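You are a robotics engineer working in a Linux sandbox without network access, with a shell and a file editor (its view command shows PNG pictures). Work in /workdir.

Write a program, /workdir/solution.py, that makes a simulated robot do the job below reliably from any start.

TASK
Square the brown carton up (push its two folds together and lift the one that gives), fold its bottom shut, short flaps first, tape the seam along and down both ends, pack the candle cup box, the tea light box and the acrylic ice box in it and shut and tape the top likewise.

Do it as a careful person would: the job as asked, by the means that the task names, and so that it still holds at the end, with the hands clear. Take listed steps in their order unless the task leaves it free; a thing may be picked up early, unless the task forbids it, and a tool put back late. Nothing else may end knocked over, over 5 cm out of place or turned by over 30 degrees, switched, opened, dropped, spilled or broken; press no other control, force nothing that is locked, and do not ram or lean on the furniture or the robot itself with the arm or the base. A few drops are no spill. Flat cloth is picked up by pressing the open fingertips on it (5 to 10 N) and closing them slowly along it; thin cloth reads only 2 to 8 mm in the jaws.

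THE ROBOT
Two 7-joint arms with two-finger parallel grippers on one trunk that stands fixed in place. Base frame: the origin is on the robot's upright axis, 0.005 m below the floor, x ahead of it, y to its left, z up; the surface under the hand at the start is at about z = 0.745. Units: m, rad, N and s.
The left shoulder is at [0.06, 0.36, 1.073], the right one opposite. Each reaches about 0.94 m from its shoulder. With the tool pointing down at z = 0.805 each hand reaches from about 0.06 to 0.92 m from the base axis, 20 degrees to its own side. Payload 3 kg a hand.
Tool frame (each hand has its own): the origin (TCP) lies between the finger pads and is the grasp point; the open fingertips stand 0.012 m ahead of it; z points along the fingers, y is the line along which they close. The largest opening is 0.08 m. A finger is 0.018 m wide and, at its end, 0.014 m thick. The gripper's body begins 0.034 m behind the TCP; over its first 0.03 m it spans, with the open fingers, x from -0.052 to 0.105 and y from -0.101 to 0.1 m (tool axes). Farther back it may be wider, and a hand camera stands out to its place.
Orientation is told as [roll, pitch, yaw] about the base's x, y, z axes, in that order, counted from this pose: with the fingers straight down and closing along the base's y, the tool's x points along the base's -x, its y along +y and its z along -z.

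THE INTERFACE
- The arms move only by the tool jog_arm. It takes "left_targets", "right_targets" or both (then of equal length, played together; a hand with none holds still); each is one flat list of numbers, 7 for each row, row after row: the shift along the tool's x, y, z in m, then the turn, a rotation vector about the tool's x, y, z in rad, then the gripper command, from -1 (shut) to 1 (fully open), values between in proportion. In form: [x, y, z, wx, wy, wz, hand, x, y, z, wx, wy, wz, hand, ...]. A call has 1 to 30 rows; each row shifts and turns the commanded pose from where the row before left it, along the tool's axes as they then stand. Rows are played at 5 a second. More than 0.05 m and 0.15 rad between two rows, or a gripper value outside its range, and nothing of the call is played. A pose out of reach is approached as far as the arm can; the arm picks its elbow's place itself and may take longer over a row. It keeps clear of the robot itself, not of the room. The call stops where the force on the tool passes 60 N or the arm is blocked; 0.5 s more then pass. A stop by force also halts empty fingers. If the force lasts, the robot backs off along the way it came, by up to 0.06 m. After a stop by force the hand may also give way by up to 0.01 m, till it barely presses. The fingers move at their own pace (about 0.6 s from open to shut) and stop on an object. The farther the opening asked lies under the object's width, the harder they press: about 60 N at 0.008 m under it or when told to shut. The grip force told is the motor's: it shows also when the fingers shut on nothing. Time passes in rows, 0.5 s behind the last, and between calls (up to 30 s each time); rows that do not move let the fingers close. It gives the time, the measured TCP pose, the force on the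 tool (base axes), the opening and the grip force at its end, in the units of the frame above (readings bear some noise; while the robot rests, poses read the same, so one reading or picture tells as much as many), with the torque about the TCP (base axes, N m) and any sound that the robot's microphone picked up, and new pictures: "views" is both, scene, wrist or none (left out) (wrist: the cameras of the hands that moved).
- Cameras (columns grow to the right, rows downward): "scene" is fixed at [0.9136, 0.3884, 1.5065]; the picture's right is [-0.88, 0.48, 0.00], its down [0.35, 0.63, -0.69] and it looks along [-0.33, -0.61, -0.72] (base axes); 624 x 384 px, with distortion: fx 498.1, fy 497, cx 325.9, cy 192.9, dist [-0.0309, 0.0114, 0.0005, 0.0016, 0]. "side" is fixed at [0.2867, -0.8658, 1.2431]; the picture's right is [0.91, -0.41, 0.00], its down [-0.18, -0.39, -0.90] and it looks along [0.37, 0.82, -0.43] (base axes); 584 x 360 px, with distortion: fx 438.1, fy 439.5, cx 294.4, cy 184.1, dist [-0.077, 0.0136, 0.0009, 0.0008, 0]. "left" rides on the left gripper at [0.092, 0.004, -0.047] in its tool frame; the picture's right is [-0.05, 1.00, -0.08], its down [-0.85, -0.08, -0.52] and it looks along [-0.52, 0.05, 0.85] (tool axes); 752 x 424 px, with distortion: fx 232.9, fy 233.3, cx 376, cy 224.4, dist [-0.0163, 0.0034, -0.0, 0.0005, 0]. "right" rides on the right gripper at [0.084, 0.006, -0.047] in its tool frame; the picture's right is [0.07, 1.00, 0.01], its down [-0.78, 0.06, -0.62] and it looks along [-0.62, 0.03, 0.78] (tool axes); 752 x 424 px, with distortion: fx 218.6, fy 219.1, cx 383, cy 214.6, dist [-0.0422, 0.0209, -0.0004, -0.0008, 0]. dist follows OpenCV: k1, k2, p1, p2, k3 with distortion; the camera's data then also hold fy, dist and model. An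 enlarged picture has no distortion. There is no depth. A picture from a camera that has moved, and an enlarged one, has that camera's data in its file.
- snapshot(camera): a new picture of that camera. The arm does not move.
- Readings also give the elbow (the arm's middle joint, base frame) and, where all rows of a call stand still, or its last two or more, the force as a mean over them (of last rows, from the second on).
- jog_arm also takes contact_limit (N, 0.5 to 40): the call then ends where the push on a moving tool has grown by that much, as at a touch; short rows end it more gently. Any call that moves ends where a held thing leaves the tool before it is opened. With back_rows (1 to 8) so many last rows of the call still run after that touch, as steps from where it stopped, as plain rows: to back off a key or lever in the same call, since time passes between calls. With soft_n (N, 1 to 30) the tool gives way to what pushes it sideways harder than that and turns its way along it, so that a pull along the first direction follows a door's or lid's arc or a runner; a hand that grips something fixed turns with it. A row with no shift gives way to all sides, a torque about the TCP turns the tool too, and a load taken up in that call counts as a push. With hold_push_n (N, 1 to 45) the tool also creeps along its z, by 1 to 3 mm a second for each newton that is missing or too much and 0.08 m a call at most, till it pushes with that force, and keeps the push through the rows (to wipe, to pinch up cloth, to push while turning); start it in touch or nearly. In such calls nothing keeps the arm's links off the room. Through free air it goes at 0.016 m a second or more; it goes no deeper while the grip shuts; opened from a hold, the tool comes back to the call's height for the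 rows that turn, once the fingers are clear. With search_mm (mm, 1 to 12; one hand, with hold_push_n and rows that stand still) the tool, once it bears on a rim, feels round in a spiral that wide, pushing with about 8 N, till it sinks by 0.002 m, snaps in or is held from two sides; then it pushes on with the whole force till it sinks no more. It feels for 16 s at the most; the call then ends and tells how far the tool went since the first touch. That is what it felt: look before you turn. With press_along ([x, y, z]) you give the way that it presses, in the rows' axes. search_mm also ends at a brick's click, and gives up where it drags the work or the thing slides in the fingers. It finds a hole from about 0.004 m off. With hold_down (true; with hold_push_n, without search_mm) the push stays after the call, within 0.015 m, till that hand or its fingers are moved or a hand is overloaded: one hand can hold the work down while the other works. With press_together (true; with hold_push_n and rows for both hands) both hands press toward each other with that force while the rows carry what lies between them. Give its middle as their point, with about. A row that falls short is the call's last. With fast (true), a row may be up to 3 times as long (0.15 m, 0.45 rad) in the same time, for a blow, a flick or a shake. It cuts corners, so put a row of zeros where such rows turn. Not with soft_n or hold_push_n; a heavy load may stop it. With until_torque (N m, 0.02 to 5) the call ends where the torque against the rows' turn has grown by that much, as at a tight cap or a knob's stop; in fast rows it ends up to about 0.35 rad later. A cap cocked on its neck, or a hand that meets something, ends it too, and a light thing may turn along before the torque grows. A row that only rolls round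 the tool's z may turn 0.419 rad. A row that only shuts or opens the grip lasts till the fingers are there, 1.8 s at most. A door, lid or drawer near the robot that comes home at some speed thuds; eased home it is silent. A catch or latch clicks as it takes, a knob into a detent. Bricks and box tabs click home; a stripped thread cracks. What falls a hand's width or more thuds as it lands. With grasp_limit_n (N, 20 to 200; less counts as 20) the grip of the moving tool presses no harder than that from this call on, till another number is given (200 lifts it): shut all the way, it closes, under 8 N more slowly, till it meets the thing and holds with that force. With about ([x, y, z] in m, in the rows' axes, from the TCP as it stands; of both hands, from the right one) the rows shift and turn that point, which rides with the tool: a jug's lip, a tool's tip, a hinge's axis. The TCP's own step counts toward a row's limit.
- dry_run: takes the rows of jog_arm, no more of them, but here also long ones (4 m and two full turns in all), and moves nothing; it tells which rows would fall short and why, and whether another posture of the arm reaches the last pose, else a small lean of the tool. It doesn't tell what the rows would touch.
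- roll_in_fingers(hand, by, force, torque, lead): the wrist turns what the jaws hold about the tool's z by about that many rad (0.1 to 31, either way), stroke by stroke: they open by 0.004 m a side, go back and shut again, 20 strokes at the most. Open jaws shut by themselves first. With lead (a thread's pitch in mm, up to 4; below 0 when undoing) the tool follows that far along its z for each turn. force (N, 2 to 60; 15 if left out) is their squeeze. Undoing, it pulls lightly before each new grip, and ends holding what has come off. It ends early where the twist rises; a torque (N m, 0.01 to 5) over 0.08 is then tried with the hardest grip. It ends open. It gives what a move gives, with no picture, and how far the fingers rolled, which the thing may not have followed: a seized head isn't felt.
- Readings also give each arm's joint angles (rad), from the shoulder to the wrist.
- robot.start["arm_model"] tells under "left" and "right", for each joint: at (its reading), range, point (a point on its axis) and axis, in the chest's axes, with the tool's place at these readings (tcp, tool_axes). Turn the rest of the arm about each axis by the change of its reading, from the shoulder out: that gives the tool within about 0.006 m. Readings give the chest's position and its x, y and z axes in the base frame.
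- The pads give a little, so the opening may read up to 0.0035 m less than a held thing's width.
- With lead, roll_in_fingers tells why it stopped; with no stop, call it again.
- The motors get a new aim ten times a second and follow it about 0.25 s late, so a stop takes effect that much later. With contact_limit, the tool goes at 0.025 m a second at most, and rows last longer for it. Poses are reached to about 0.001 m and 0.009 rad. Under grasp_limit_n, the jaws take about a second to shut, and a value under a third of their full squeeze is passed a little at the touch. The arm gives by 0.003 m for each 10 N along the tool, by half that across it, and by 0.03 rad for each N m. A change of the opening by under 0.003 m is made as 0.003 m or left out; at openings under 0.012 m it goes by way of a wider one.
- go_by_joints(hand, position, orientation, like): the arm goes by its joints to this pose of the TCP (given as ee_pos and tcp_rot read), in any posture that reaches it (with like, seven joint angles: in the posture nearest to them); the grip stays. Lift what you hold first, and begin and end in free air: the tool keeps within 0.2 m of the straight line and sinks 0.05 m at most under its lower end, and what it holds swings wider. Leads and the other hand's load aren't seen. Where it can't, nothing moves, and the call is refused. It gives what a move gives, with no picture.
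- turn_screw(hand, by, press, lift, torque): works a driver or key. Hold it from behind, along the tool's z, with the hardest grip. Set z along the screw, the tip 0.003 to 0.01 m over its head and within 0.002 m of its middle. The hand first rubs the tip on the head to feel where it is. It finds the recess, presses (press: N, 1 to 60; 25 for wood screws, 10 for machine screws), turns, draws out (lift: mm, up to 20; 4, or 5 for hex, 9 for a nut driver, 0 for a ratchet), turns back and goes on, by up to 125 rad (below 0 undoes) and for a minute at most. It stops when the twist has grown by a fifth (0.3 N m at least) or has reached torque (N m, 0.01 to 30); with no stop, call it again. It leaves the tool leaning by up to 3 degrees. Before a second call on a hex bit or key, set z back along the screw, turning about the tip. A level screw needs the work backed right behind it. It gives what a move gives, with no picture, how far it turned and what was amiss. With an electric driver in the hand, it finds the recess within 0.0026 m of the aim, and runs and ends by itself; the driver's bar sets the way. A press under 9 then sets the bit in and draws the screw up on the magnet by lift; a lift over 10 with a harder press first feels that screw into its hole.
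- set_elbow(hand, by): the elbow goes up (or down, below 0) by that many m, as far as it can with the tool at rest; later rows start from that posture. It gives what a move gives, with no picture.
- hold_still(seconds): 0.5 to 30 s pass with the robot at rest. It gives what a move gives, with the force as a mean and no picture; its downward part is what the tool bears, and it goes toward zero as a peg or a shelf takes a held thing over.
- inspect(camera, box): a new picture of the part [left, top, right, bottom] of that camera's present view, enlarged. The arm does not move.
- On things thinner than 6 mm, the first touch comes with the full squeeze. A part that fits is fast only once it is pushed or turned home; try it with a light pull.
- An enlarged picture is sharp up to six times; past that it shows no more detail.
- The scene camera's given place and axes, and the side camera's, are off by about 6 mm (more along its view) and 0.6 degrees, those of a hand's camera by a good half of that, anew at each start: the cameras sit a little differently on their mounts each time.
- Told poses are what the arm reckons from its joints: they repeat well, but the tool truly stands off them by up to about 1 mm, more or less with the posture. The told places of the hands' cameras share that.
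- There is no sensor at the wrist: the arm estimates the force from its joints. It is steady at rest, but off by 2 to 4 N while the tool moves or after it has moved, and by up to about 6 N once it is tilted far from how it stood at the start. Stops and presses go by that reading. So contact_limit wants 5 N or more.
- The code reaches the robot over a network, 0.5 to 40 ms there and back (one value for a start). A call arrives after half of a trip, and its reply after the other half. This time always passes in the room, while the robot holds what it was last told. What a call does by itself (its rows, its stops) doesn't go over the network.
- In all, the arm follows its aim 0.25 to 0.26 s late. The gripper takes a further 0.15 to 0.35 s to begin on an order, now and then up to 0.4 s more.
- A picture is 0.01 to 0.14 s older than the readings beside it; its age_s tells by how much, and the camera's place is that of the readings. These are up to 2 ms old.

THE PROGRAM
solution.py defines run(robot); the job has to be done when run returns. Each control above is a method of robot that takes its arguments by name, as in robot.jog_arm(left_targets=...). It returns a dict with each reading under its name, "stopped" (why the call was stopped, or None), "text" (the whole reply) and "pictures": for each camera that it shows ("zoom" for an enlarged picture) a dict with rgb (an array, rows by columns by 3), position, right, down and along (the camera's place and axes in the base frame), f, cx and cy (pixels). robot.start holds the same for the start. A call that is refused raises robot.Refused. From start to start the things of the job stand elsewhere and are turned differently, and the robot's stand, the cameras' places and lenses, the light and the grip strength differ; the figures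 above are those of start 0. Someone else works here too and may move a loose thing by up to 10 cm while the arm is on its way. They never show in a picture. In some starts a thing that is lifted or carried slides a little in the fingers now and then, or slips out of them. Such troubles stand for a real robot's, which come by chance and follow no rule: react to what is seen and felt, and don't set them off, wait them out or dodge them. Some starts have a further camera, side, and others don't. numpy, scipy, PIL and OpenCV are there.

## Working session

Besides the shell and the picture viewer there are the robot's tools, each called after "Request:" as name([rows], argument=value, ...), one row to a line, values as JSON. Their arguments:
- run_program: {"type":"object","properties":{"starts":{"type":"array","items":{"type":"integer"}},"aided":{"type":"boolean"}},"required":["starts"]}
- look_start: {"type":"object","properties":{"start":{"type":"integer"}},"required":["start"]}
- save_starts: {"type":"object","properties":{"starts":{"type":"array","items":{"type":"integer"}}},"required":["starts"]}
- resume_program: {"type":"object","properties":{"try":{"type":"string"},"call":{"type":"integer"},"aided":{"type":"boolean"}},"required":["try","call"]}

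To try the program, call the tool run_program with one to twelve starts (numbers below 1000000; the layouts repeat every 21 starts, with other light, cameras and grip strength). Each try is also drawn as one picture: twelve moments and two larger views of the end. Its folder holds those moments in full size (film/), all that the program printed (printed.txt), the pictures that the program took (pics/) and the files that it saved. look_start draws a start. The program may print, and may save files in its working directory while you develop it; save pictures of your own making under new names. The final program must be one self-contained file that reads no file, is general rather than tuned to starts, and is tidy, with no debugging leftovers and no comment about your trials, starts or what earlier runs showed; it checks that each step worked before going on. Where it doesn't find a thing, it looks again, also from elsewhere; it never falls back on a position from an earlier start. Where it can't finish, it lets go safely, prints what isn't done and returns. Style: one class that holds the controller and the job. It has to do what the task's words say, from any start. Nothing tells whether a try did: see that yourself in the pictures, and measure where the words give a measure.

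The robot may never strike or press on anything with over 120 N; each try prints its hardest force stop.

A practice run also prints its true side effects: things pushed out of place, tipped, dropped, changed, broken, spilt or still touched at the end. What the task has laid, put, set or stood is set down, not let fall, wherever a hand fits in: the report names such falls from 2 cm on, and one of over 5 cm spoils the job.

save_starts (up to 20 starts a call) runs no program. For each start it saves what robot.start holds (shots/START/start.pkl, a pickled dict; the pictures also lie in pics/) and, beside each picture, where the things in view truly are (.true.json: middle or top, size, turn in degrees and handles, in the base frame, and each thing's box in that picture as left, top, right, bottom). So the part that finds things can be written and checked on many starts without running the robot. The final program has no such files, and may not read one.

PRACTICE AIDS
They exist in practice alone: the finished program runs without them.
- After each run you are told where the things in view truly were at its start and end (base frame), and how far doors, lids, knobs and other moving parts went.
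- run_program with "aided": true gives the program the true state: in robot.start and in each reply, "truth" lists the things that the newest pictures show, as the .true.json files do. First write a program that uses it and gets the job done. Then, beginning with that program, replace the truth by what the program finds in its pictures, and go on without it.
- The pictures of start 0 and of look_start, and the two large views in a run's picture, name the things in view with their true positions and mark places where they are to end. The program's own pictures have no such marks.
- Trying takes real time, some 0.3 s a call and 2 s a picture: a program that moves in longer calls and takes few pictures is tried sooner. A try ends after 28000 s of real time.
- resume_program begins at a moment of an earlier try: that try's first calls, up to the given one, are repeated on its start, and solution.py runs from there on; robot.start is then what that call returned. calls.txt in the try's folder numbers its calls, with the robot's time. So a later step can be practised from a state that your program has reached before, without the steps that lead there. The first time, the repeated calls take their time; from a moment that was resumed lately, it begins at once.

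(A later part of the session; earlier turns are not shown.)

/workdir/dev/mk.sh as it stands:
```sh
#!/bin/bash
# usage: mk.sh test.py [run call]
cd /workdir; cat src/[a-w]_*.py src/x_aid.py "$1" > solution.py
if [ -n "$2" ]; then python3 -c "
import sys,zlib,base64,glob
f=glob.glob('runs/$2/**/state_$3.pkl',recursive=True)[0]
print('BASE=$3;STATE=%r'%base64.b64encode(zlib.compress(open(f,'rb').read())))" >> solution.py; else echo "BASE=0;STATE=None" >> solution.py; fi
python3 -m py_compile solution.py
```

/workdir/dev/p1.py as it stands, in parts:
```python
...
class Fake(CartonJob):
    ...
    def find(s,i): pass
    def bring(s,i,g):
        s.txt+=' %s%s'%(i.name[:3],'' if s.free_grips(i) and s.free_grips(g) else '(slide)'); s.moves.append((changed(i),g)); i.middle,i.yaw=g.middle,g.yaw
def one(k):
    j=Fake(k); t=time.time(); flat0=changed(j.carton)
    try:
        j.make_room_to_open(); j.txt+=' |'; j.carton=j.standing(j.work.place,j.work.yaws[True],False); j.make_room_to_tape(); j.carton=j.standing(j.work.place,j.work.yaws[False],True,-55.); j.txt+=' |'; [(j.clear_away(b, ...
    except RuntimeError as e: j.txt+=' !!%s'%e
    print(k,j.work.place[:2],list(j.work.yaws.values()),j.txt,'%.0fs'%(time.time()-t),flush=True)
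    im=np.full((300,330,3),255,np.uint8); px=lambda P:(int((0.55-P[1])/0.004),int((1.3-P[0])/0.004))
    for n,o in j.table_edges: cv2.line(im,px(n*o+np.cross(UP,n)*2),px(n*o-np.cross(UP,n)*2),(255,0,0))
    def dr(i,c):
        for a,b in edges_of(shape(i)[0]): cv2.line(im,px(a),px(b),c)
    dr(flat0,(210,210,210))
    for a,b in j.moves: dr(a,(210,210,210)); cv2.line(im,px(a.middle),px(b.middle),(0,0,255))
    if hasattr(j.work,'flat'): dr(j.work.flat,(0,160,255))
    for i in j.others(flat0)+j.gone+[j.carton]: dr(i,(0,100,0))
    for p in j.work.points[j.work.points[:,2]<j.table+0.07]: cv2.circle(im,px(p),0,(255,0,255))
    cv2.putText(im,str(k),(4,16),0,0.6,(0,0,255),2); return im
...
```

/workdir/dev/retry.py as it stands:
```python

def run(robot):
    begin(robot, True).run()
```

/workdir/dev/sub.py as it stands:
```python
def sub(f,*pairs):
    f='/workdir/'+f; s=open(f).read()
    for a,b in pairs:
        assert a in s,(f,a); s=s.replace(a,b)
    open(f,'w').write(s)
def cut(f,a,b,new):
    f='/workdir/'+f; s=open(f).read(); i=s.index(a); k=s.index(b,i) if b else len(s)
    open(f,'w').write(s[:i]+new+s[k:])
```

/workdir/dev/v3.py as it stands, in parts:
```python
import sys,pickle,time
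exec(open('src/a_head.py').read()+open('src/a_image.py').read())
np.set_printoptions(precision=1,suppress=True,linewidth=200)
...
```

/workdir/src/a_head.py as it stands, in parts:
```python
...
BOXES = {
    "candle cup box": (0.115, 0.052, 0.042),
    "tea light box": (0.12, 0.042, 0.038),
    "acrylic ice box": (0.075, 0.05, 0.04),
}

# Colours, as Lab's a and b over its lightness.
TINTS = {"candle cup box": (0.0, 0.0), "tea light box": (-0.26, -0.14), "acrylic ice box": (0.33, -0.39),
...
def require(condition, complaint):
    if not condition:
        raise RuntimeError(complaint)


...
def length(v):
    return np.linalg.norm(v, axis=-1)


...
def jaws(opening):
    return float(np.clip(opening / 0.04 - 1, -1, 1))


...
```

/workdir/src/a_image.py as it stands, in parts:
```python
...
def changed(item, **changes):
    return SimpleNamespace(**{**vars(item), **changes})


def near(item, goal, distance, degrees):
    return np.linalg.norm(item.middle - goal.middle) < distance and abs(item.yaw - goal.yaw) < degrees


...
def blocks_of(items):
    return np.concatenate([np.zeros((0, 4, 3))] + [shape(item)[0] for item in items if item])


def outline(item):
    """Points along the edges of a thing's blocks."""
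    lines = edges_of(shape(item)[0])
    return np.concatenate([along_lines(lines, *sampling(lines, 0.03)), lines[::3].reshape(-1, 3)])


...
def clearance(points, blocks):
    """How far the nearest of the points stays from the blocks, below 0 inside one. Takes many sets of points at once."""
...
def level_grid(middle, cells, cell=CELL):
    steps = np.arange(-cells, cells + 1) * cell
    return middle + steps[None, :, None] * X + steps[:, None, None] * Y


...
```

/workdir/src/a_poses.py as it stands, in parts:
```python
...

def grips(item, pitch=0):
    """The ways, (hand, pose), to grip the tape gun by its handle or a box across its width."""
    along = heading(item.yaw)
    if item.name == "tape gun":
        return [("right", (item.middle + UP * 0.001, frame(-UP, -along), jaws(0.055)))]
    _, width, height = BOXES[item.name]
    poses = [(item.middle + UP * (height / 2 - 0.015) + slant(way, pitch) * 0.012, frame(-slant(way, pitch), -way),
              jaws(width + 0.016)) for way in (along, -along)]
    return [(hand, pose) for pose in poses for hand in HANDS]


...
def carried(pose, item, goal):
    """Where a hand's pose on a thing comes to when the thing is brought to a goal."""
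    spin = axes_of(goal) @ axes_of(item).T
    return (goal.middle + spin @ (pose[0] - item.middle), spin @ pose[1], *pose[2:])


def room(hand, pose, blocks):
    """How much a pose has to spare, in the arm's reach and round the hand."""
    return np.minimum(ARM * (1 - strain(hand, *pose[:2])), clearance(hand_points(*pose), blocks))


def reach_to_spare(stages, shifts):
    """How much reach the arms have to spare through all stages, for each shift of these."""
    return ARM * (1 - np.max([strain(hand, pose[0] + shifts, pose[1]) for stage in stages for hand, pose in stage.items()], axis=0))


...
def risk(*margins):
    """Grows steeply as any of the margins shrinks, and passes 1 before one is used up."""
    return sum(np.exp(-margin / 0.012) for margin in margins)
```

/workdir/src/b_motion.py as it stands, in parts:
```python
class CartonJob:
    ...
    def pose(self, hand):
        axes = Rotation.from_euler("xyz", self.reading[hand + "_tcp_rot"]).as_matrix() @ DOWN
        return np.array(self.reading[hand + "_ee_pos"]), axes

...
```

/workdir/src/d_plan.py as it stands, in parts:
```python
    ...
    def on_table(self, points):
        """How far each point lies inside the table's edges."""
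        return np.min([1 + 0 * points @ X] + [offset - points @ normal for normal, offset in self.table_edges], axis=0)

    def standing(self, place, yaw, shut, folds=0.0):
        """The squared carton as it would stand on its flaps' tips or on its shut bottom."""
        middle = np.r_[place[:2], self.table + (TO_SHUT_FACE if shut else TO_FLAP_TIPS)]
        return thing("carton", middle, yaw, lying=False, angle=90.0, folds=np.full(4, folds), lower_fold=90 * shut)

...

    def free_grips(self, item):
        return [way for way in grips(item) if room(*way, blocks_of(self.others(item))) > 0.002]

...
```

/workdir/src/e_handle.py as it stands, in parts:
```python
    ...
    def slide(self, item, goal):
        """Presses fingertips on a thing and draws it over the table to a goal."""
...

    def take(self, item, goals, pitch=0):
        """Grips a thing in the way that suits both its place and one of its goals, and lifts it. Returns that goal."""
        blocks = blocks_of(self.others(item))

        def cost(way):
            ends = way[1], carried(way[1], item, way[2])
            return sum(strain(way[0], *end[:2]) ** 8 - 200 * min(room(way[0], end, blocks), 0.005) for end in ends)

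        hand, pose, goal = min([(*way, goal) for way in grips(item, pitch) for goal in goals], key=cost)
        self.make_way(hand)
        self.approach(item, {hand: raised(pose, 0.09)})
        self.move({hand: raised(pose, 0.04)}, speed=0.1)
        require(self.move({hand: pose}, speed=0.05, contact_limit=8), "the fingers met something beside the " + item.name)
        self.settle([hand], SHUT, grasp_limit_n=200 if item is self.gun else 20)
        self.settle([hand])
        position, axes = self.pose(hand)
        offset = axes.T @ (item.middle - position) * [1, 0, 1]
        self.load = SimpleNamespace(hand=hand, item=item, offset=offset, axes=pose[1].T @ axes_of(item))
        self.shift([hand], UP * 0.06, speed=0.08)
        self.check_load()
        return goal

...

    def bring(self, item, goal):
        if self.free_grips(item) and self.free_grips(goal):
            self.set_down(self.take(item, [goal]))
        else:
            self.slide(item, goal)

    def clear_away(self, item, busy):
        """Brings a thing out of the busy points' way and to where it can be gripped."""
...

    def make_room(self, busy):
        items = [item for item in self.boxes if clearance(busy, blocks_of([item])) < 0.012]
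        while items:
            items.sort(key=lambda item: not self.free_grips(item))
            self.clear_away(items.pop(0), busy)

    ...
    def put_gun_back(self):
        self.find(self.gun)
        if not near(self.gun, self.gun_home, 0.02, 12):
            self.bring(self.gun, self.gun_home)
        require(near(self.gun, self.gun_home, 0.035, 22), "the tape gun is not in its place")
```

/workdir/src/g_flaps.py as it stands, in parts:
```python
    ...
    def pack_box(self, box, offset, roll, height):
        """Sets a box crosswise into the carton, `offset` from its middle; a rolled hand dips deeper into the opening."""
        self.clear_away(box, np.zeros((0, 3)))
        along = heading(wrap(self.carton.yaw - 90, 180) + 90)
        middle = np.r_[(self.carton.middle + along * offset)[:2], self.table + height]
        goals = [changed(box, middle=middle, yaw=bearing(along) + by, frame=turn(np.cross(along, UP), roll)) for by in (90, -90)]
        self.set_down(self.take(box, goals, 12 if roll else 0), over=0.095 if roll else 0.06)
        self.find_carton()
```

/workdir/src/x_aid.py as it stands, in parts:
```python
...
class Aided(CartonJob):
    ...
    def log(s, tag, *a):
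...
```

View /workdir/tmp/a.png

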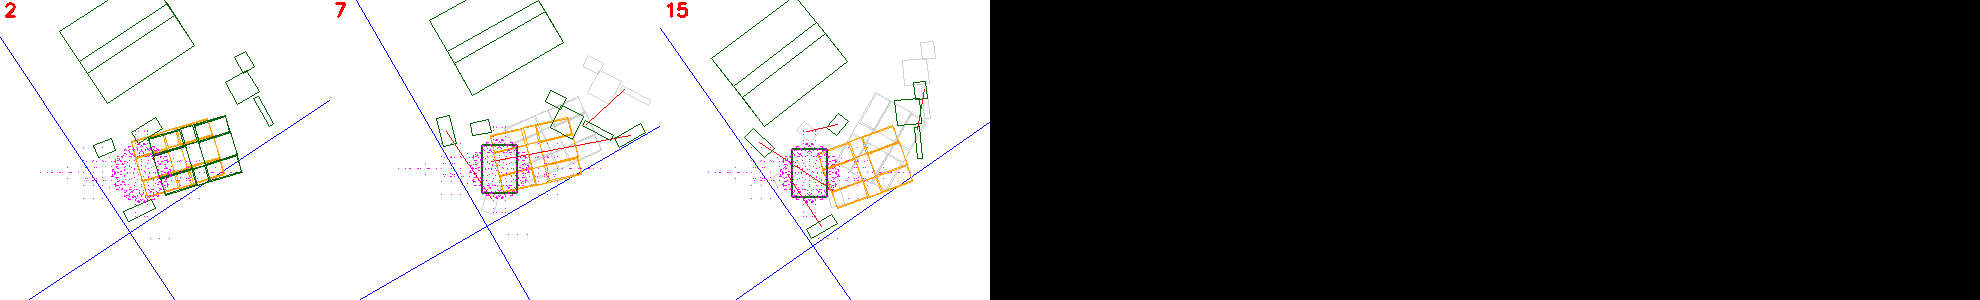

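```bash
cd /workdir && cat > tmp/ed.py <<'EOF'
exec(open('/workdir/dev/sub.py').read())
sub('src/a_head.py', ('''# Colours, as''', '''# The leans along a box with which a hand may grip it.
PITCHES = (0, -22, 22)

# Colours, as'''))
sub('src/a_poses.py', ('def grips(item, pitch=0):', 'def grips(item, pitches):'),
('''jaws(width + 0.016)) for way in (along, -along)]''', '''jaws(width + 0.016)) for way in (along, -along) for pitch in pitches]'''),
('''def reach_to_spare(stages, shifts):''', '''def most_room(ways, shifts, blocks):
    """The room that the best of the ways has, for each shift of these."""
    return np.max([room(hand, (pose[0] + shifts, *pose[1:]), blocks) for hand, pose in ways], axis=0)


def reach_to_spare(stages, shifts):'''))
cut('src/d_plan.py', '    def free_grips(self, item):', None, '''    def free_grips(self, item, pitches=PITCHES):
        return [way for way in grips(item, pitches) if room(*way, blocks_of(self.others(item))) > 0.002]

    def shifts_on_table(self, item, cells, cell):
        """The shifts that leave a thing safely on the table, and its outline after each."""
        shifts = level_grid(0 * X, cells, cell).reshape(-1, 3)
        rims = outline(item) + shifts[:, None]
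        safe = self.on_table(rims).min(axis=1) > (-0.03 if item is self.gun else 0.005)
        safe &= length((item.middle + shifts)[:, :2]) < 1.05
        return shifts[safe], rims[safe]

    def within_grasp(self, item):
        """The thing at the nearest place that it can slide to and where it is good to grip."""
        (shifts, rims), solid = self.shifts_on_table(item, 30, 0.01), blocks_of(self.others(item))
        least = min(clearance(outline(item), solid), 0.006) - 0.002
        cost = risk(most_room(grips(item, PITCHES), shifts, solid) - 0.003) + 0.5 * length(shifts)
        cost += np.any([clearance(rims - shifts[:, None] * share, solid) < least for share in np.arange(0, 1, 0.1)], axis=0)
        require(cost.min(initial=1) < 1, "the %s cannot be got at" % item.name)
        return changed(item, middle=item.middle + shifts[cost.argmin()])

    def free_spot(self, item, busy, pitches):
        """The thing at a place that it can be lifted to and gripped at again. That is clear of the busy points or,
        failing this, near the middle, where the other hand can take it on."""
        others, options = self.others(item), []
        solid, loose = blocks_of(others), blocks_of([other for other in others if other.name in (*BOXES, "tape gun")])
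        splayed = blocks_of([self.standing(self.work.place, self.work.yaws[False], True, -55.0)])
        for by in range(-90, 91, 30):
            turned = changed(item, yaw=item.yaw + by)
            shifts, rims = self.shifts_on_table(turned, 40, 0.015)
            cost = risk(clearance(rims, solid) - 0.005, clearance(rims, loose) - 0.03, self.on_table(rims).min(axis=1) + 0.01)
            shifts, cost = shifts[cost < 1], cost[cost < 1]
            ways = [(hand, carried(pose, item, turned)) for hand, pose in self.free_grips(item)]
            cost += risk(np.minimum(most_room(ways, shifts, solid), most_room(grips(turned, pitches), shifts, solid)) - 0.003)
            now, later = (clearance(points[points[:, 2] < self.table + 0.08] - shifts[:, None], blocks_of([turned]))
                          for points in (busy, self.work.points))
            moved_again = np.minimum(later, most_room(grips(turned, [0]), shifts, splayed)) < 0.015
            effort = np.where(now > 0.012, risk(now - 0.012) + 0.5 * length(shifts) + 0.3 * moved_again,
                              3 + 5 * length(item.middle + shifts - self.work.place)) + cost + 0.0003 * abs(by)
            options += [(value, changed(turned, middle=item.middle + shift)) for value, shift in zip(effort[cost < 1], shifts[cost < 1])]
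        require(options, "there is no room for the " + item.name)
        return min(options, key=first)[1]

''')
sub('src/e_handle.py', ('def take(self, item, goals, pitch=0):', 'def take(self, item, goals, pitches=PITCHES):'),
('for way in grips(item, pitch) for goal', 'for way in grips(item, pitches) for goal'))
cut('src/e_handle.py', '    def bring(self, item, goal):', '    def make_room(self, busy):', '''    def clear_away(self, item, busy, pitches=PITCHES):
        """Brings a thing out of the busy points' way and to where it can be gripped."""
        self.find(item)
        for _ in range(5):
            if self.free_grips(item, pitches) and clearance(busy, blocks_of([item])) > 0.008:
                return
            if self.free_grips(item):
                self.set_down(self.take(item, [self.free_spot(item, busy, pitches)]))
            else:
                self.slide(item, self.within_grasp(item))
        raise RuntimeError("the %s stays in the way" % item.name)

''')
sub('src/e_handle.py', ('''        self.find(self.gun)
        if not near(self.gun, self.gun_home, 0.02, 12):
            self.bring(self.gun, self.gun_home)
        require(near(self.gun, self.gun_home, 0.035, 22), "the tape gun is not in its place")
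''', '''        gun, home = self.gun, self.gun_home
        self.find(gun)
        if near(gun, home, 0.02, 12):
            return
        if self.free_grips(gun) and self.free_grips(home):
            self.set_down(self.take(gun, [home]))
        else:
            self.slide(gun, home)
        require(near(gun, home, 0.035, 22), "the tape gun is not in its place")
'''))
sub('src/g_flaps.py', ('''        self.clear_away(box, np.zeros((0, 3)))
''', '''        pitches = [12 if roll else 0]
        self.clear_away(box, np.zeros((0, 3)), pitches)
'''), ('self.take(box, goals, 12 if roll else 0)', 'self.take(box, goals, pitches)'))
cut('dev/p1.py', '    def bring(s,i,g):', 'def one(k):', '''    def slide(s,i,g,t='(slide)'):
        s.txt+=' %s%s'%(i.name[:3],t); s.moves.append((changed(i),g)); i.middle,i.yaw=g.middle,g.yaw
    def take(s,i,gs): s.slide(i,gs[0],'')
    def set_down(s,g): pass
''')
sub('dev/p1.py', ('j.clear_away(b,j.work.points)', "j.clear_away(b,np.zeros((0,3)),[12*('ice' not in b.name)])"))
EOF
python3 tmp/ed.py; time OMP_NUM_THREADS=1 python3 dev/p1.py
```

```text
0 [ 0.56 -0.02] [0, -90]  [0.19 0.02] can tea acr | | 20s
1 [ 0.59 -0.03] [0, -90]  [0.17 0.03] can tea acr | | 21s
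3 [ 0.56 -0.02] [0, -90]  [0.18 0.01] acr can(slide) can tea | | 20s
2 [ 0.61 -0.02] [0, -90]  [0.18 0.03] can tea acr | tap(slide) acr | can tea 28s
4 [ 0.58 -0.02] [0, -90]  [0.17 0.01] can tea acr | tap(slide) acr | can 29s
5 [ 0.59 -0.02] [0, -90]  [0.18 0.03] can acr | tap(slide) tea | tea 27s
7 [ 0.62 -0.13] [0, -90]  [0.33 0.09] can tea | tap(slide) tap | acr 16s
6 [ 0.56 -0.02] [0, -90]  [0.18 0.01] can tea | tap(slide) acr | 21s
8 [0.56 0.  ] [0, -90]  [0.2  0.01] can tea | tap(slide) acr | can acr 26s
9 [ 0.58 -0.05] [0, -90]  [0.25 0.05] can tea acr | tap(slide) acr | can tea 25s
10 [0.51 0.16] [10, -90]  [0.4  0.12] can tea acr | tap(slide) | tea 20s
11 [ 0.58 -0.02] [0, -90]  [0.17 0.01] can tea acr | acr | 28s
12 [ 0.59 -0.03] [0, -90]  [0.16 0.03] tea acr | tap(slide) | 19s
13 [ 0.61 -0.02] [0, -90]  [0.27 0.09] can tea acr | tap | 25s
14 [0.48 0.06] [10, -90]  [0.47 0.08] can tea acr | | can 24s
15 [ 0.61 -0.05] [0, -90]  [0.2  0.05] can tea acr | tap(slide) tea | 22s
16 [0.61 0.02] [0, -80]  [0.23 0.08] can tea acr | | 19s
17 [0.56 0.02] [0, -90]  [0.27 0.03] can tea acr | | 21s
18 [0.45 0.06] [5, -90]  [0.4  0.08] can tea | acr | 24s
19 [0.51 0.02] [0, -90]  [0.34 0.03] can tea | | tea acr 21s
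20 [ 0.59 -0.03] [0, -90]  [0.18 0.04] tea | tap(slide) | can 13s
real	3m56.773s
user	7m33.992s
sys	0m8.495s
```

View /workdir/tmp/a.png

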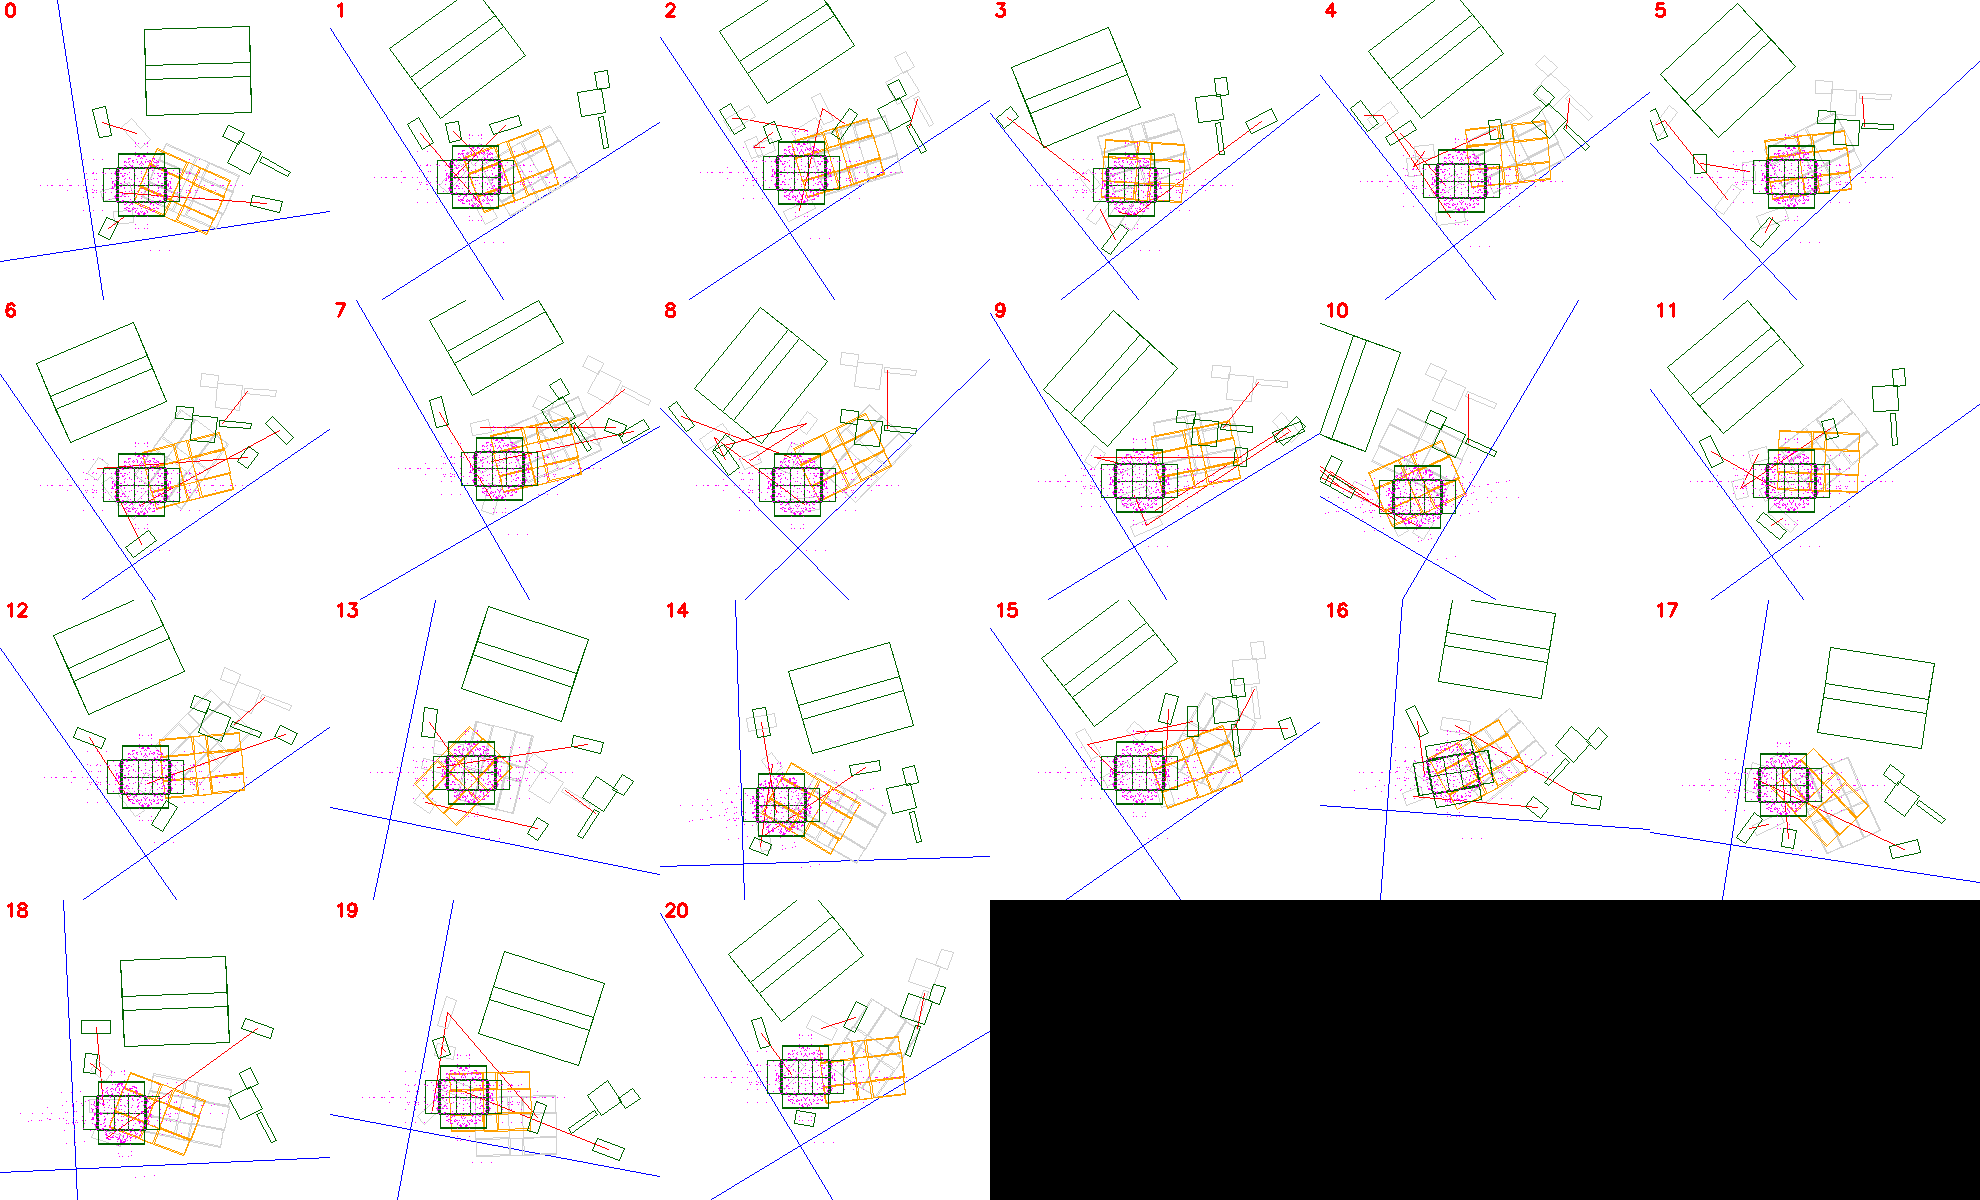

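```bash
cd /workdir && dev/mk.sh dev/retry.py && cat > dev/sum.sh <<'EOF'
#!/bin/bash
# usage: sum.sh run
for d in /workdir/runs/$1_start*; do echo "# $(basename $d) $(grep '^==' $d/log.txt | tail -1) | $(tail -1 $d/printed.txt | cut -c1-90)"; awk '/^==/{s=$4+1} /trouble:/{n=$1} /^TROUBLE/{print "  step " s " call " n ": " substr($0,9,230)}' $d/log.txt | sed 's/require:[0-9]* < //; s/:[0-9][0-9][0-9]*//g'; done
EOF
chmod +x dev/sum.sh
```

```text
(no output)
```

Request:
run_program(starts=[1,2,4,10,13,14], aided=true)

```text
start 1: the program ran to its end; ended at 147 s after 50 calls; force stops 0; side effects: none; picture: runs/061_start1/film.png
truly, at the start (base frame, m): brown carton middle [0.579, -0.194, 0.749], turned -60.0 degrees; candle cup box middle [0.466, -0.067, 0.769], turned 30.0 degrees; brown carton inside top [0.54, -0.216, 0.819], turned -60.0 degrees; tea light box middle [0.59, 0.057, 0.767], turned 138.0 degrees; acrylic ice box middle [0.683, -0.035, 0.768], turned 132.0 degrees; brown carton back bottom flap middle [0.574, -0.353, 0.758], turned to 0.0 degrees (shut 90.0, open 0.0); brown carton right bottom flap middle [0.591, -0.375, 0.752], turned to -0.0 degrees (shut 90.0, open 0.0); brown carton front bottom flap middle [0.505, -0.237, 0.749], turned to 0.0 degrees (shut 90.0, open 0.0); brown carton back wall middle [0.647, -0.31, 0.758], turned to 178.0 degrees (shut 90.0, open 0.0); brown carton right wall middle [0.661, -0.334, 0.752], turned to 2.0 degrees (shut 90.0, open 0.0); brown carton left bottom flap middle [0.495, -0.211, 0.756], turned to 0.0 degrees (shut 90.0, open 0.0); brown carton left wall middle [0.565, -0.17, 0.756], turned to 2.0 degrees (shut 90.0, open 0.0); brown carton left top flap middle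 [0.635, -0.129, 0.756], turned to 0.0 degrees (shut 90.0, open 0.0); brown carton back top flap middle [0.72, -0.267, 0.758], turned to 0.0 degrees (shut 90.0, open 0.0); brown carton right top flap middle [0.731, -0.293, 0.752], turned to -0.0 degrees (shut 90.0, open 0.0); brown carton front top flap middle [0.652, -0.151, 0.749], turned to 0.0 degrees (shut 90.0, open 0.0)
truly, at the end (base frame, m): brown carton middle [0.579, -0.194, 0.749], turned -60.0 degrees; candle cup box middle [0.769, 0.191, 0.769], turned 31.0 degrees; brown carton inside top [0.54, -0.216, 0.819], turned -60.0 degrees; tea light box middle [0.789, -0.157, 0.767], turned 108.0 degrees; acrylic ice box middle [0.683, -0.035, 0.768], turned 132.0 degrees; brown carton left top flap middle [0.635, -0.129, 0.756], turned to 0.0 degrees (shut 90.0, open 0.0); brown carton front top flap middle [0.652, -0.151, 0.749], turned to 0.0 degrees (shut 90.0, open 0.0); brown carton left wall middle [0.565, -0.17, 0.756], turned to 2.0 degrees (shut 90.0, open 0.0); brown carton left bottom flap middle [0.495, -0.211, 0.756], turned to 0.0 degrees (shut 90.0, open 0.0); brown carton front bottom flap middle [0.505, -0.237, 0.749], turned to 0.0 degrees (shut 90.0, open 0.0); brown carton back top flap middle [0.72, -0.267, 0.758], turned to 0.0 degrees (shut 90.0, open 0.0); brown carton back wall middle [0.647, -0.31, 0.758], turned to 178.0 degrees (shut 90.0, open 0.0); brown carton right top flap middle [0.731, -0.293, 0.752], turned to -0.0 degrees (shut 90.0, open 0.0); brown carton right wall middle [0.661, -0.334, 0.752], turned to 2.0 degrees (shut 90.0, open 0.0); brown carton back bottom flap middle [0.574, -0.353, 0.758], turned to 0.0 degrees (shut 90.0, open 0.0); leaflet middle [1.029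, -0.005, 0.88], turned -53.0 degrees
truly, parts that move: brown carton back bottom flap turns from 90 (shut) to 0 (open) degrees: 0 at the start, 0 to 0 on the way, 0 at the end; brown carton right bottom flap turns from 90 (shut) to 0 (open) degrees: -0 at the start, -0 to -0 on the way, -0 at the end; brown carton front bottom flap turns from 90 (shut) to 0 (open) degrees: 0 at the start, 0 to 0 on the way, 0 at the end; brown carton back wall turns from 90 (shut) to 0 (open) degrees: 178 at the start, 178 to 178 on the way, 178 at the end; brown carton right wall turns from 90 (shut) to 0 (open) degrees: 2 at the start, 2 to 2 on the way, 2 at the end; brown carton left bottom flap turns from 90 (shut) to 0 (open) degrees: 0 at the start, 0 to 0 on the way, 0 at the end; brown carton left wall turns from 90 (shut) to 0 (open) degrees: 2 at the start, 2 to 2 on the way, 2 at the end; brown carton left top flap turns from 90 (shut) to 0 (open) degrees: 0 at the start, 0 to 0 on the way, 0 at the end
Trouble: stopped in row 17 (right hand): the held thing left the tool; the commanded pose is now the measured one
Stopped (the tea light box is not in the fingers). Not done: finding the things and making room; squaring the carton up; folding the bottom shut; taping the bottom; turning the carton over; packing the candle cup box; packing the tea light box; packing the acrylic ice box; folding the top shut; taping the top; putting the tape gun back.

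start 2: the program ran to its end; ended at 316 s after 143 calls; force stops 0; side effects: none; picture: runs/061_start2/film.png
truly, at the start (base frame, m): brown carton middle [0.657, -0.168, 0.742], turned -73.0 degrees; candle cup box middle [0.78, -0.039, 0.761], turned 122.0 degrees; brown carton inside top [0.614, -0.181, 0.811], turned -73.0 degrees; tea light box middle [0.46, -0.009, 0.759], turned 114.0 degrees; acrylic ice box middle [0.708, 0.13, 0.76], turned 111.0 degrees; brown carton back bottom flap middle [0.614, -0.322, 0.75], turned to 0.0 degrees (shut 90.0, open 0.0); brown carton front bottom flap middle [0.575, -0.193, 0.742], turned to 0.0 degrees (shut 90.0, open 0.0); brown carton right bottom flap middle [0.626, -0.347, 0.744], turned to -0.0 degrees (shut 90.0, open 0.0); brown carton left bottom flap middle [0.571, -0.165, 0.748], turned to 0.0 degrees (shut 90.0, open 0.0); brown carton back wall middle [0.696, -0.298, 0.75], turned to 178.0 degrees (shut 90.0, open 0.0); brown carton right wall middle [0.704, -0.324, 0.744], turned to 2.0 degrees (shut 90.0, open 0.0); brown carton left wall middle [0.649, -0.142, 0.748], turned to 2.0 degrees (shut 90.0, open 0.0); brown carton back top flap middle [0.777, -0.273, 0.75], turned to 0.0 degrees (shut 90.0, open 0.0); brown carton right top flap middle [0.781, -0.301, 0.744], turned to -0.0 degrees (shut 90.0, open 0.0); brown carton left top flap middle [0.727, -0.119, 0.748], turned to 0.0 degrees (shut 90.0, open 0.0); brown carton front top flap middle [0.738, -0.144, 0.742], turned to 0.0 degrees (shut 90.0, open 0.0)
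truly, at the end (base frame, m): brown carton middle [0.647, -0.102, 0.742], turned -73.0 degrees; candle cup box middle [0.825, 0.232, 0.761], turned 122.0 degrees; brown carton inside top [0.604, -0.114, 0.811], turned -73.0 degrees; tea light box middle [0.834, 0.021, 0.759], turned 145.0 degrees; acrylic ice box middle [0.697, 0.173, 0.76], turned 21.0 degrees; brown carton back bottom flap middle [0.598, -0.235, 0.818], turned to 0.0 degrees (shut 90.0, open 0.0); brown carton right bottom flap middle [0.613, -0.271, 0.778], turned to 0.0 degrees (shut 90.0, open 0.0); brown carton back wall middle [0.679, -0.21, 0.818], turned to 147.2 degrees (shut 90.0, open 0.0); brown carton right wall middle [0.691, -0.248, 0.778], turned to 32.8 degrees (shut 90.0, open 0.0)
truly, parts that move: brown carton back bottom flap turns from 90 (shut) to 0 (open) degrees: 0 at the start, 0 to 0 on the way, 0 at the end; brown carton front bottom flap turns from 90 (shut) to 0 (open) degrees: 0 at the start, 0 to 0 on the way, 0 at the end; brown carton right bottom flap turns from 90 (shut) to 0 (open) degrees: -0 at the start, -0 to -0 on the way, 0 at the end; brown carton left bottom flap turns from 90 (shut) to 0 (open) degrees: 0 at the start, 0 to 0 on the way, 0 at the end; brown carton back wall turns from 90 (shut) to 0 (open) degrees: 178 at the start, 93.5 to 178 on the way, 147.2 at the end; brown carton right wall turns from 90 (shut) to 0 (open) degrees: 2 at the start, 2 to 86.5 on the way, 32.8 at the end; brown carton left wall turns from 90 (shut) to 0 (open) degrees: 2 at the start, 2 to 86.5 on the way, 32.8 at the end; brown carton back top flap turns from 90 (shut) to 0 (open) degrees: 0 at the start, 0 to 0.1 on the way, 0.1 at the end
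Trouble: a pose was out of reach
Trouble: a pose was out of reach
Trouble: a pose was out of reach
Stopped (a pose was out of reach). Not done: squaring the carton up; folding the bottom shut; taping the bottom; turning the carton over; packing the candle cup box; packing the tea light box; packing the acrylic ice box; folding the top shut; taping the top; putting the tape gun back.

start 4: the program ran to its end; ended at 459 s after 228 calls; force stops 0; side effects: none; picture: runs/061_start4/film.png
truly, at the start (base frame, m): brown carton middle [0.67, -0.178, 0.747], turned -64.0 degrees; candle cup box middle [0.432, 0.028, 0.766], turned 99.0 degrees; brown carton inside top [0.63, -0.197, 0.816], turned -64.0 degrees; tea light box middle [0.557, 0.047, 0.764], turned -57.0 degrees; acrylic ice box middle [0.694, 0.132, 0.765], turned -83.0 degrees; brown carton back bottom flap middle [0.653, -0.336, 0.755], turned to 0.0 degrees (shut 90.0, open 0.0); brown carton front bottom flap middle [0.594, -0.215, 0.747], turned to 0.0 degrees (shut 90.0, open 0.0); brown carton right bottom flap middle [0.669, -0.359, 0.749], turned to -0.0 degrees (shut 90.0, open 0.0); brown carton left bottom flap middle [0.585, -0.189, 0.753], turned to 0.0 degrees (shut 90.0, open 0.0); brown carton back wall middle [0.73, -0.299, 0.755], turned to 178.0 degrees (shut 90.0, open 0.0); brown carton right wall middle [0.742, -0.324, 0.749], turned to 2.0 degrees (shut 90.0, open 0.0); brown carton left wall middle [0.658, -0.153, 0.753], turned to 2.0 degrees (shut 90.0, open 0.0); brown carton back top flap middle [0.806, -0.261, 0.755], turned to 0.0 degrees (shut 90.0, open 0.0); brown carton right top flap middle [0.815, -0.288, 0.749], turned to -0.0 degrees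 (shut 90.0, open 0.0); brown carton left top flap middle [0.731, -0.117, 0.753], turned to 0.0 degrees (shut 90.0, open 0.0); brown carton front top flap middle [0.747, -0.14, 0.747], turned to 0.0 degrees (shut 90.0, open 0.0)
truly, at the end (base frame, m): brown carton middle [0.673, -0.136, 0.747], turned -79.0 degrees; candle cup box middle [0.836, 0.3, 0.766], turned 129.0 degrees; brown carton inside top [0.629, -0.144, 0.816], turned -79.0 degrees; tea light box middle [0.769, 0.227, 0.764], turned -57.0 degrees; acrylic ice box middle [0.633, 0.179, 0.765], turned -173.0 degrees; brown carton back bottom flap middle [0.61, -0.261, 0.826], turned to 0.1 degrees (shut 90.0, open 0.0); brown carton right bottom flap middle [0.621, -0.3, 0.785], turned to -0.0 degrees (shut 90.0, open 0.0); brown carton back wall middle [0.694, -0.245, 0.826], turned to 145.7 degrees (shut 90.0, open 0.0); brown carton right wall middle [0.701, -0.285, 0.785], turned to 34.3 degrees (shut 90.0, open 0.0)
truly, parts that move: brown carton back bottom flap turns from 90 (shut) to 0 (open) degrees: 0 at the start, 0 to 0.1 on the way, 0.1 at the end; brown carton front bottom flap turns from 90 (shut) to 0 (open) degrees: 0 at the start, 0 to 0.1 on the way, 0.1 at the end; brown carton right bottom flap turns from 90 (shut) to 0 (open) degrees: -0 at the start, -0 to -0 on the way, -0 at the end; brown carton left bottom flap turns from 90 (shut) to 0 (open) degrees: 0 at the start, 0 to 0 on the way, 0 at the end; brown carton back wall turns from 90 (shut) to 0 (open) degrees: 178 at the start, 92.5 to 178 on the way, 145.7 at the end; brown carton right wall turns from 90 (shut) to 0 (open) degrees: 2 at the start, 2 to 87.5 on the way, 34.3 at the end; brown carton left wall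 turns from 90 (shut) to 0 (open) degrees: 2 at the start, 2 to 87.5 on the way, 34.3 at the end; brown carton back top flap turns from 90 (shut) to 0 (open) degrees: 0 at the start, 0 to 0 on the way, 0 at the end
Trouble: the carton does not slide
Trouble: the carton does not slide
Trouble: a pose was out of reach
Trouble: a pose was out of reach
Trouble: a pose was out of reach
Stopped (a pose was out of reach). Not done: squaring the carton up; folding the bottom shut; taping the bottom; turning the carton over; packing the candle cup box; packing the tea light box; packing the acrylic ice box; folding the top shut; taping the top; putting the tape gun back.

start 10: the program ran to its end; ended at 252 s after 113 calls; force stops 3, the hardest at 282 N; side effects: none; picture: runs/061_start10/film.png
truly, at the start (base frame, m): brown carton middle [0.656, 0.088, 0.733], turned 64.0 degrees; candle cup box middle [0.524, 0.375, 0.752], turned -117.0 degrees; brown carton inside top [0.696, 0.068, 0.802], turned 64.0 degrees; tea light box middle [0.417, 0.244, 0.75], turned -151.0 degrees; acrylic ice box middle [0.386, 0.137, 0.751], turned -33.0 degrees; brown carton back top flap middle [0.639, 0.247, 0.742], turned to 0.0 degrees (shut 90.0, open 0.0); brown carton back wall middle [0.716, 0.209, 0.742], turned to 178.0 degrees (shut 90.0, open 0.0); brown carton left wall middle [0.644, 0.063, 0.739], turned to 2.0 degrees (shut 90.0, open 0.0); brown carton left top flap middle [0.571, 0.099, 0.739], turned to 0.0 degrees (shut 90.0, open 0.0); brown carton left bottom flap middle [0.717, 0.027, 0.739], turned to 0.0 degrees (shut 90.0, open 0.0); brown carton front top flap middle [0.58, 0.125, 0.733], turned to 0.0 degrees (shut 90.0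, open 0.0); brown carton front bottom flap middle [0.733, 0.05, 0.733], turned to 0.0 degrees (shut 90.0, open 0.0); brown carton right bottom flap middle [0.801, 0.198, 0.735], turned to -0.0 degrees (shut 90.0, open 0.0); leaflet middle [0.924, 0.389, 0.864], turned -19.0 degrees; brown carton back bottom flap middle [0.792, 0.172, 0.742], turned to 0.0 degrees (shut 90.0, open 0.0)
truly, at the end (base frame, m): brown carton middle [0.656, 0.088, 0.733], turned 64.0 degrees; candle cup box middle [0.611, 0.511, 0.752], turned 153.0 degrees; brown carton inside top [0.696, 0.068, 0.802], turned 64.0 degrees; tea light box middle [0.419, 0.238, 0.75], turned -149.0 degrees; acrylic ice box middle [0.386, 0.137, 0.751], turned -33.0 degrees; brown carton back top flap middle [0.639, 0.247, 0.742], turned to 0.0 degrees (shut 90.0, open 0.0); brown carton front top flap middle [0.58, 0.125, 0.733], turned to 0.0 degrees (shut 90.0, open 0.0); brown carton left top flap middle [0.571, 0.099, 0.739], turned to 0.0 degrees (shut 90.0, open 0.0); brown carton back wall middle [0.716, 0.209, 0.742], turned to 178.0 degrees (shut 90.0, open 0.0); brown carton left wall middle [0.644, 0.063, 0.739], turned to 2.0 degrees (shut 90.0, open 0.0)
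truly, parts that move: brown carton back top flap turns from 90 (shut) to 0 (open) degrees: 0 at the start, 0 to 0 on the way, 0 at the end; brown carton back wall turns from 90 (shut) to 0 (open) degrees: 178 at the start, 178 to 178 on the way, 178 at the end; brown carton left wall turns from 90 (shut) to 0 (open) degrees: 2 at the start, 2 to 2 on the way, 2 at the end; brown carton left top flap turns from 90 (shut) to 0 (open) degrees: 0 at the start, 0 to 0 on the way, 0 at the end; brown carton left bottom flap turns from 90 (shut) to 0 (open) degrees: 0 at the start, 0 to 0 on the way, 0 at the end; brown carton front top flap turns from 90 (shut) to 0 (open) degrees: 0 at the start, 0 to 0 on the way, 0 at the end; brown carton front bottom flap turns from 90 (shut) to 0 (open) degrees: 0 at the start, 0 to 0 on the way, 0 at the end; brown carton right bottom flap turns from 90 (shut) to 0 (open) degrees: -0 at the start, -0 to -0 on the way, -0 at the end
Trouble: stopped in row 20 (left hand): the force on the tool passed its limit at 282 N (the readings are from after the stop); the commanded pose is now the measured one
Trouble: stopped in row 20 (left hand): the force on the tool passed its limit at 222 N (the readings are from after the stop); the commanded pose is now the measured one
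Trouble: stopped in row 20 (left hand): the force on the tool passed its limit at 235 N (the readings are from after the stop); the commanded pose is now the measured one
Stopped (stopped in row 20 (left hand): the force on the tool passed its limit at 235 N (the readings are from after the stop); the commanded pose is now the measured one). Not done: finding the things and making room; squaring the carton up; folding the bottom shut; taping the bottom; turning the carton over; packing the candle cup box; packing the tea light box; packing the acrylic ice box; folding the top shut; taping the top; putting the tape gun back.

start 13: the program ran to its end; ended at 94 s after 30 calls; force stops 0; side effects: order cups was dropped, not set down; candle cup box was let fall 6 cm into its place; picture: runs/061_start13/film.png
truly, at the start (base frame, m): brown carton middle [0.564, -0.093, 0.742], turned -14.0 degrees; candle cup box middle [0.702, 0.075, 0.762], turned 83.0 degrees; brown carton inside top [0.553, -0.136, 0.812], turned -14.0 degrees; tea light box middle [0.631, 0.121, 0.76], turned -104.0 degrees; acrylic ice box middle [0.488, 0.17, 0.761], turned 55.0 degrees; red tape gun middle [0.541, -0.353, 0.77], turned 57.0 degrees; brown carton left bottom flap middle [0.517, -0.165, 0.749], turned to 0.0 degrees (shut 90.0, open 0.0); brown carton front bottom flap middle [0.543, -0.175, 0.742], turned to 0.0 degrees (shut 90.0, open 0.0); brown carton back bottom flap middle [0.674, -0.209, 0.751], turned to 0.0 degrees (shut 90.0, open 0.0); brown carton left wall middle [0.537, -0.086, 0.749], turned to 2.0 degrees (shut 90.0, open 0.0); brown carton back wall middle [0.695, -0.126, 0.751], turned to 178.0 degrees (shut 90.0, open 0.0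); brown carton front top flap middle [0.585, -0.01, 0.742], turned to 0.0 degrees (shut 90.0, open 0.0); brown carton left top flap middle [0.557, -0.007, 0.749], turned to 0.0 degrees (shut 90.0, open 0.0); brown carton back top flap middle [0.716, -0.044, 0.751], turned to 0.0 degrees (shut 90.0, open 0.0)
truly, at the end (base frame, m): brown carton middle [0.564, -0.093, 0.742], turned -14.0 degrees; candle cup box middle [0.72, 0.079, 0.762], turned 84.0 degrees; brown carton inside top [0.553, -0.136, 0.812], turned -14.0 degrees; tea light box middle [0.631, 0.121, 0.76], turned -104.0 degrees; acrylic ice box middle [0.452, 0.096, 0.761], turned 56.0 degrees; brown carton back top flap middle [0.716, -0.044, 0.751], turned to 0.0 degrees (shut 90.0, open 0.0); brown carton right top flap middle [0.742, -0.054, 0.745], turned to -0.0 degrees (shut 90.0, open 0.0); brown carton front top flap middle [0.585, -0.01, 0.742], turned to 0.0 degrees (shut 90.0, open 0.0); brown carton left top flap middle [0.557, -0.007, 0.749], turned to 0.0 degrees (shut 90.0, open 0.0); brown carton back wall middle [0.695, -0.126, 0.751], turned to 178.0 degrees (shut 90.0, open 0.0); brown carton left wall middle [0.537, -0.086, 0.749], turned to 2.0 degrees (shut 90.0, open 0.0); brown carton back bottom flap middle [0.674, -0.209, 0.751], turned to 0.0 degrees (shut 90.0, open 0.0); brown carton front bottom flap middle [0.543, -0.175, 0.742], turned to 0.0 degrees (shut 90.0, open 0.0); brown carton left bottom flap middle [0.517, -0.165, 0.749], turned to 0.0 degrees (shut 90.0, open 0.0); red tape gun middle [0.541, -0.353, 0.77], turned 57.0 degrees; leaflet middle [0.971, -0.206, 0.873], turned -108.0 degrees
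truly, parts that move: brown carton left bottom flap turns from 90 (shut) to 0 (open) degrees: 0 at the start, 0 to 0 on the way, 0 at the end; brown carton front bottom flap turns from 90 (shut) to 0 (open) degrees: 0 at the start, 0 to 0 on the way, 0 at the end; brown carton back bottom flap turns from 90 (shut) to 0 (open) degrees: 0 at the start, 0 to 0 on the way, 0 at the end; brown carton left wall turns from 90 (shut) to 0 (open) degrees: 2 at the start, 2 to 2 on the way, 2 at the end; brown carton back wall turns from 90 (shut) to 0 (open) degrees: 178 at the start, 178 to 178 on the way, 178 at the end; brown carton front top flap turns from 90 (shut) to 0 (open) degrees: 0 at the start, 0 to 0 on the way, 0 at the end; brown carton left top flap turns from 90 (shut) to 0 (open) degrees: 0 at the start, 0 to 0 on the way, 0 at the end; brown carton back top flap turns from 90 (shut) to 0 (open) degrees: 0 at the start, 0 to 0 on the way, 0 at the end
Trouble: stopped in row 3 (left hand): the held thing left the tool; the commanded pose is now the measured one
Stopped (the candle cup box is not in the fingers). Not done: finding the things and making room; squaring the carton up; folding the bottom shut; taping the bottom; turning the carton over; packing the candle cup box; packing the tea light box; packing the acrylic ice box; folding the top shut; taping the top; putting the tape gun back.

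start 14: the program ran to its end; ended at 94 s after 29 calls; force stops 0; side effects: order cups broken; order cups is still touched; picture: runs/061_start14/film.png
truly, at the start (base frame, m): brown carton middle [0.459, -0.099, 0.744], turned -120.0 degrees; candle cup box middle [0.45, 0.085, 0.764], turned 69.0 degrees; brown carton inside top [0.42, -0.077, 0.814], turned -120.0 degrees; tea light box middle [0.356, 0.135, 0.762], turned -171.0 degrees; acrylic ice box middle [0.643, 0.102, 0.763], turned -143.0 degrees; brown carton back top flap middle [0.464, -0.259, 0.753], turned to 0.0 degrees (shut 90.0, open 0.0); brown carton right top flap middle [0.446, -0.281, 0.747], turned to -0.0 degrees (shut 90.0, open 0.0); brown carton front top flap middle [0.532, -0.142, 0.744], turned to 0.0 degrees (shut 90.0, open 0.0); brown carton left top flap middle [0.543, -0.117, 0.751], turned to 0.0 degrees (shut 90.0, open 0.0); red tape gun middle [0.474, -0.435, 0.772], turned 13.0 degrees; brown carton back wall middle [0.39, -0.216, 0.753], turned to 178.0 degrees (shut 90.0, open 0.0); leaflet middle [0.835, -0.234, 0.875], turned -74.0 degrees; brown carton right wall middle [0.376, -0.24, 0.747], turned to 2.0 degrees (shut 90.0, open 0.0); brown carton left wall middle [0.473, -0.076, 0.751], turned to 2.0 degrees (shut 90.0, open 0.0); brown carton back bottom flap middle [0.317, -0.173, 0.753], turned to 0.0 degrees (shut 90.0, open 0.0); brown carton right bottom flap middle [0.306, -0.198, 0.747], turned to -0.0 degrees (shut 90.0, open 0.0)
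truly, at the end (base frame, m): brown carton middle [0.459, -0.099, 0.744], turned -120.0 degrees; candle cup box middle [0.45, 0.085, 0.823], turned 70.0 degrees; brown carton inside top [0.42, -0.077, 0.814], turned -120.0 degrees; tea light box middle [0.356, 0.135, 0.762], turned -171.0 degrees; acrylic ice box middle [0.643, 0.102, 0.763], turned -143.0 degrees; brown carton left bottom flap middle [0.403, -0.034, 0.751], turned to 0.0 degrees (shut 90.0, open 0.0); brown carton front bottom flap middle [0.385, -0.056, 0.744], turned to 0.0 degrees (shut 90.0, open 0.0); brown carton left wall middle [0.473, -0.076, 0.751], turned to 2.0 degrees (shut 90.0, open 0.0); brown carton left top flap middle [0.543, -0.117, 0.751], turned to 0.0 degrees (shut 90.0, open 0.0); brown carton front top flap middle [0.532, -0.142, 0.744], turned to 0.0 degrees (shut 90.0, open 0.0); brown carton back bottom flap middle [0.317, -0.173, 0.753], turned to 0.0 degrees (shut 90.0, open 0.0); red tape gun middle [0.474, -0.435, 0.772], turned 13.0 degrees; brown carton back wall middle [0.39, -0.216, 0.753], turned to 178.0 degrees (shut 90.0, open 0.0); brown carton right bottom flap middle [0.306, -0.198, 0.747], turned to -0.0 degrees (shut 90.0, open 0.0); brown carton right wall middle [0.376, -0.24, 0.747], turned to 2.0 degrees (shut 90.0, open 0.0); brown carton back top flap middle [0.464, -0.259, 0.753], turned to 0.0 degrees (shut 90.0, open 0.0)
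truly, parts that move: brown carton back top flap turns from 90 (shut) to 0 (open) degrees: 0 at the start, 0 to 0 on the way, 0 at the end; brown carton right top flap turns from 90 (shut) to 0 (open) degrees: -0 at the start, -0 to -0 on the way, -0 at the end; brown carton front top flap turns from 90 (shut) to 0 (open) degrees: 0 at the start, 0 to 0 on the way, 0 at the end; brown carton left top flap turns from 90 (shut) to 0 (open) degrees: 0 at the start, 0 to 0 on the way, 0 at the end; brown carton back wall turns from 90 (shut) to 0 (open) degrees: 178 at the start, 178 to 178 on the way, 178 at the end; brown carton right wall turns from 90 (shut) to 0 (open) degrees: 2 at the start, 2 to 2 on the way, 2 at the end; brown carton left wall turns from 90 (shut) to 0 (open) degrees: 2 at the start, 2 to 2 on the way, 2 at the end; brown carton back bottom flap turns from 90 (shut) to 0 (open) degrees: 0 at the start, 0 to 0 on the way, 0 at the end
Trouble: the candle cup box is not in the fingers
Stopped (the candle cup box is not in the fingers). Not done: finding the things and making room; squaring the carton up; folding the bottom shut; taping the bottom; turning the carton over; packing the candle cup box; packing the tea light box; packing the acrylic ice box; folding the top shut; taping the top; putting the tape gun back.
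```

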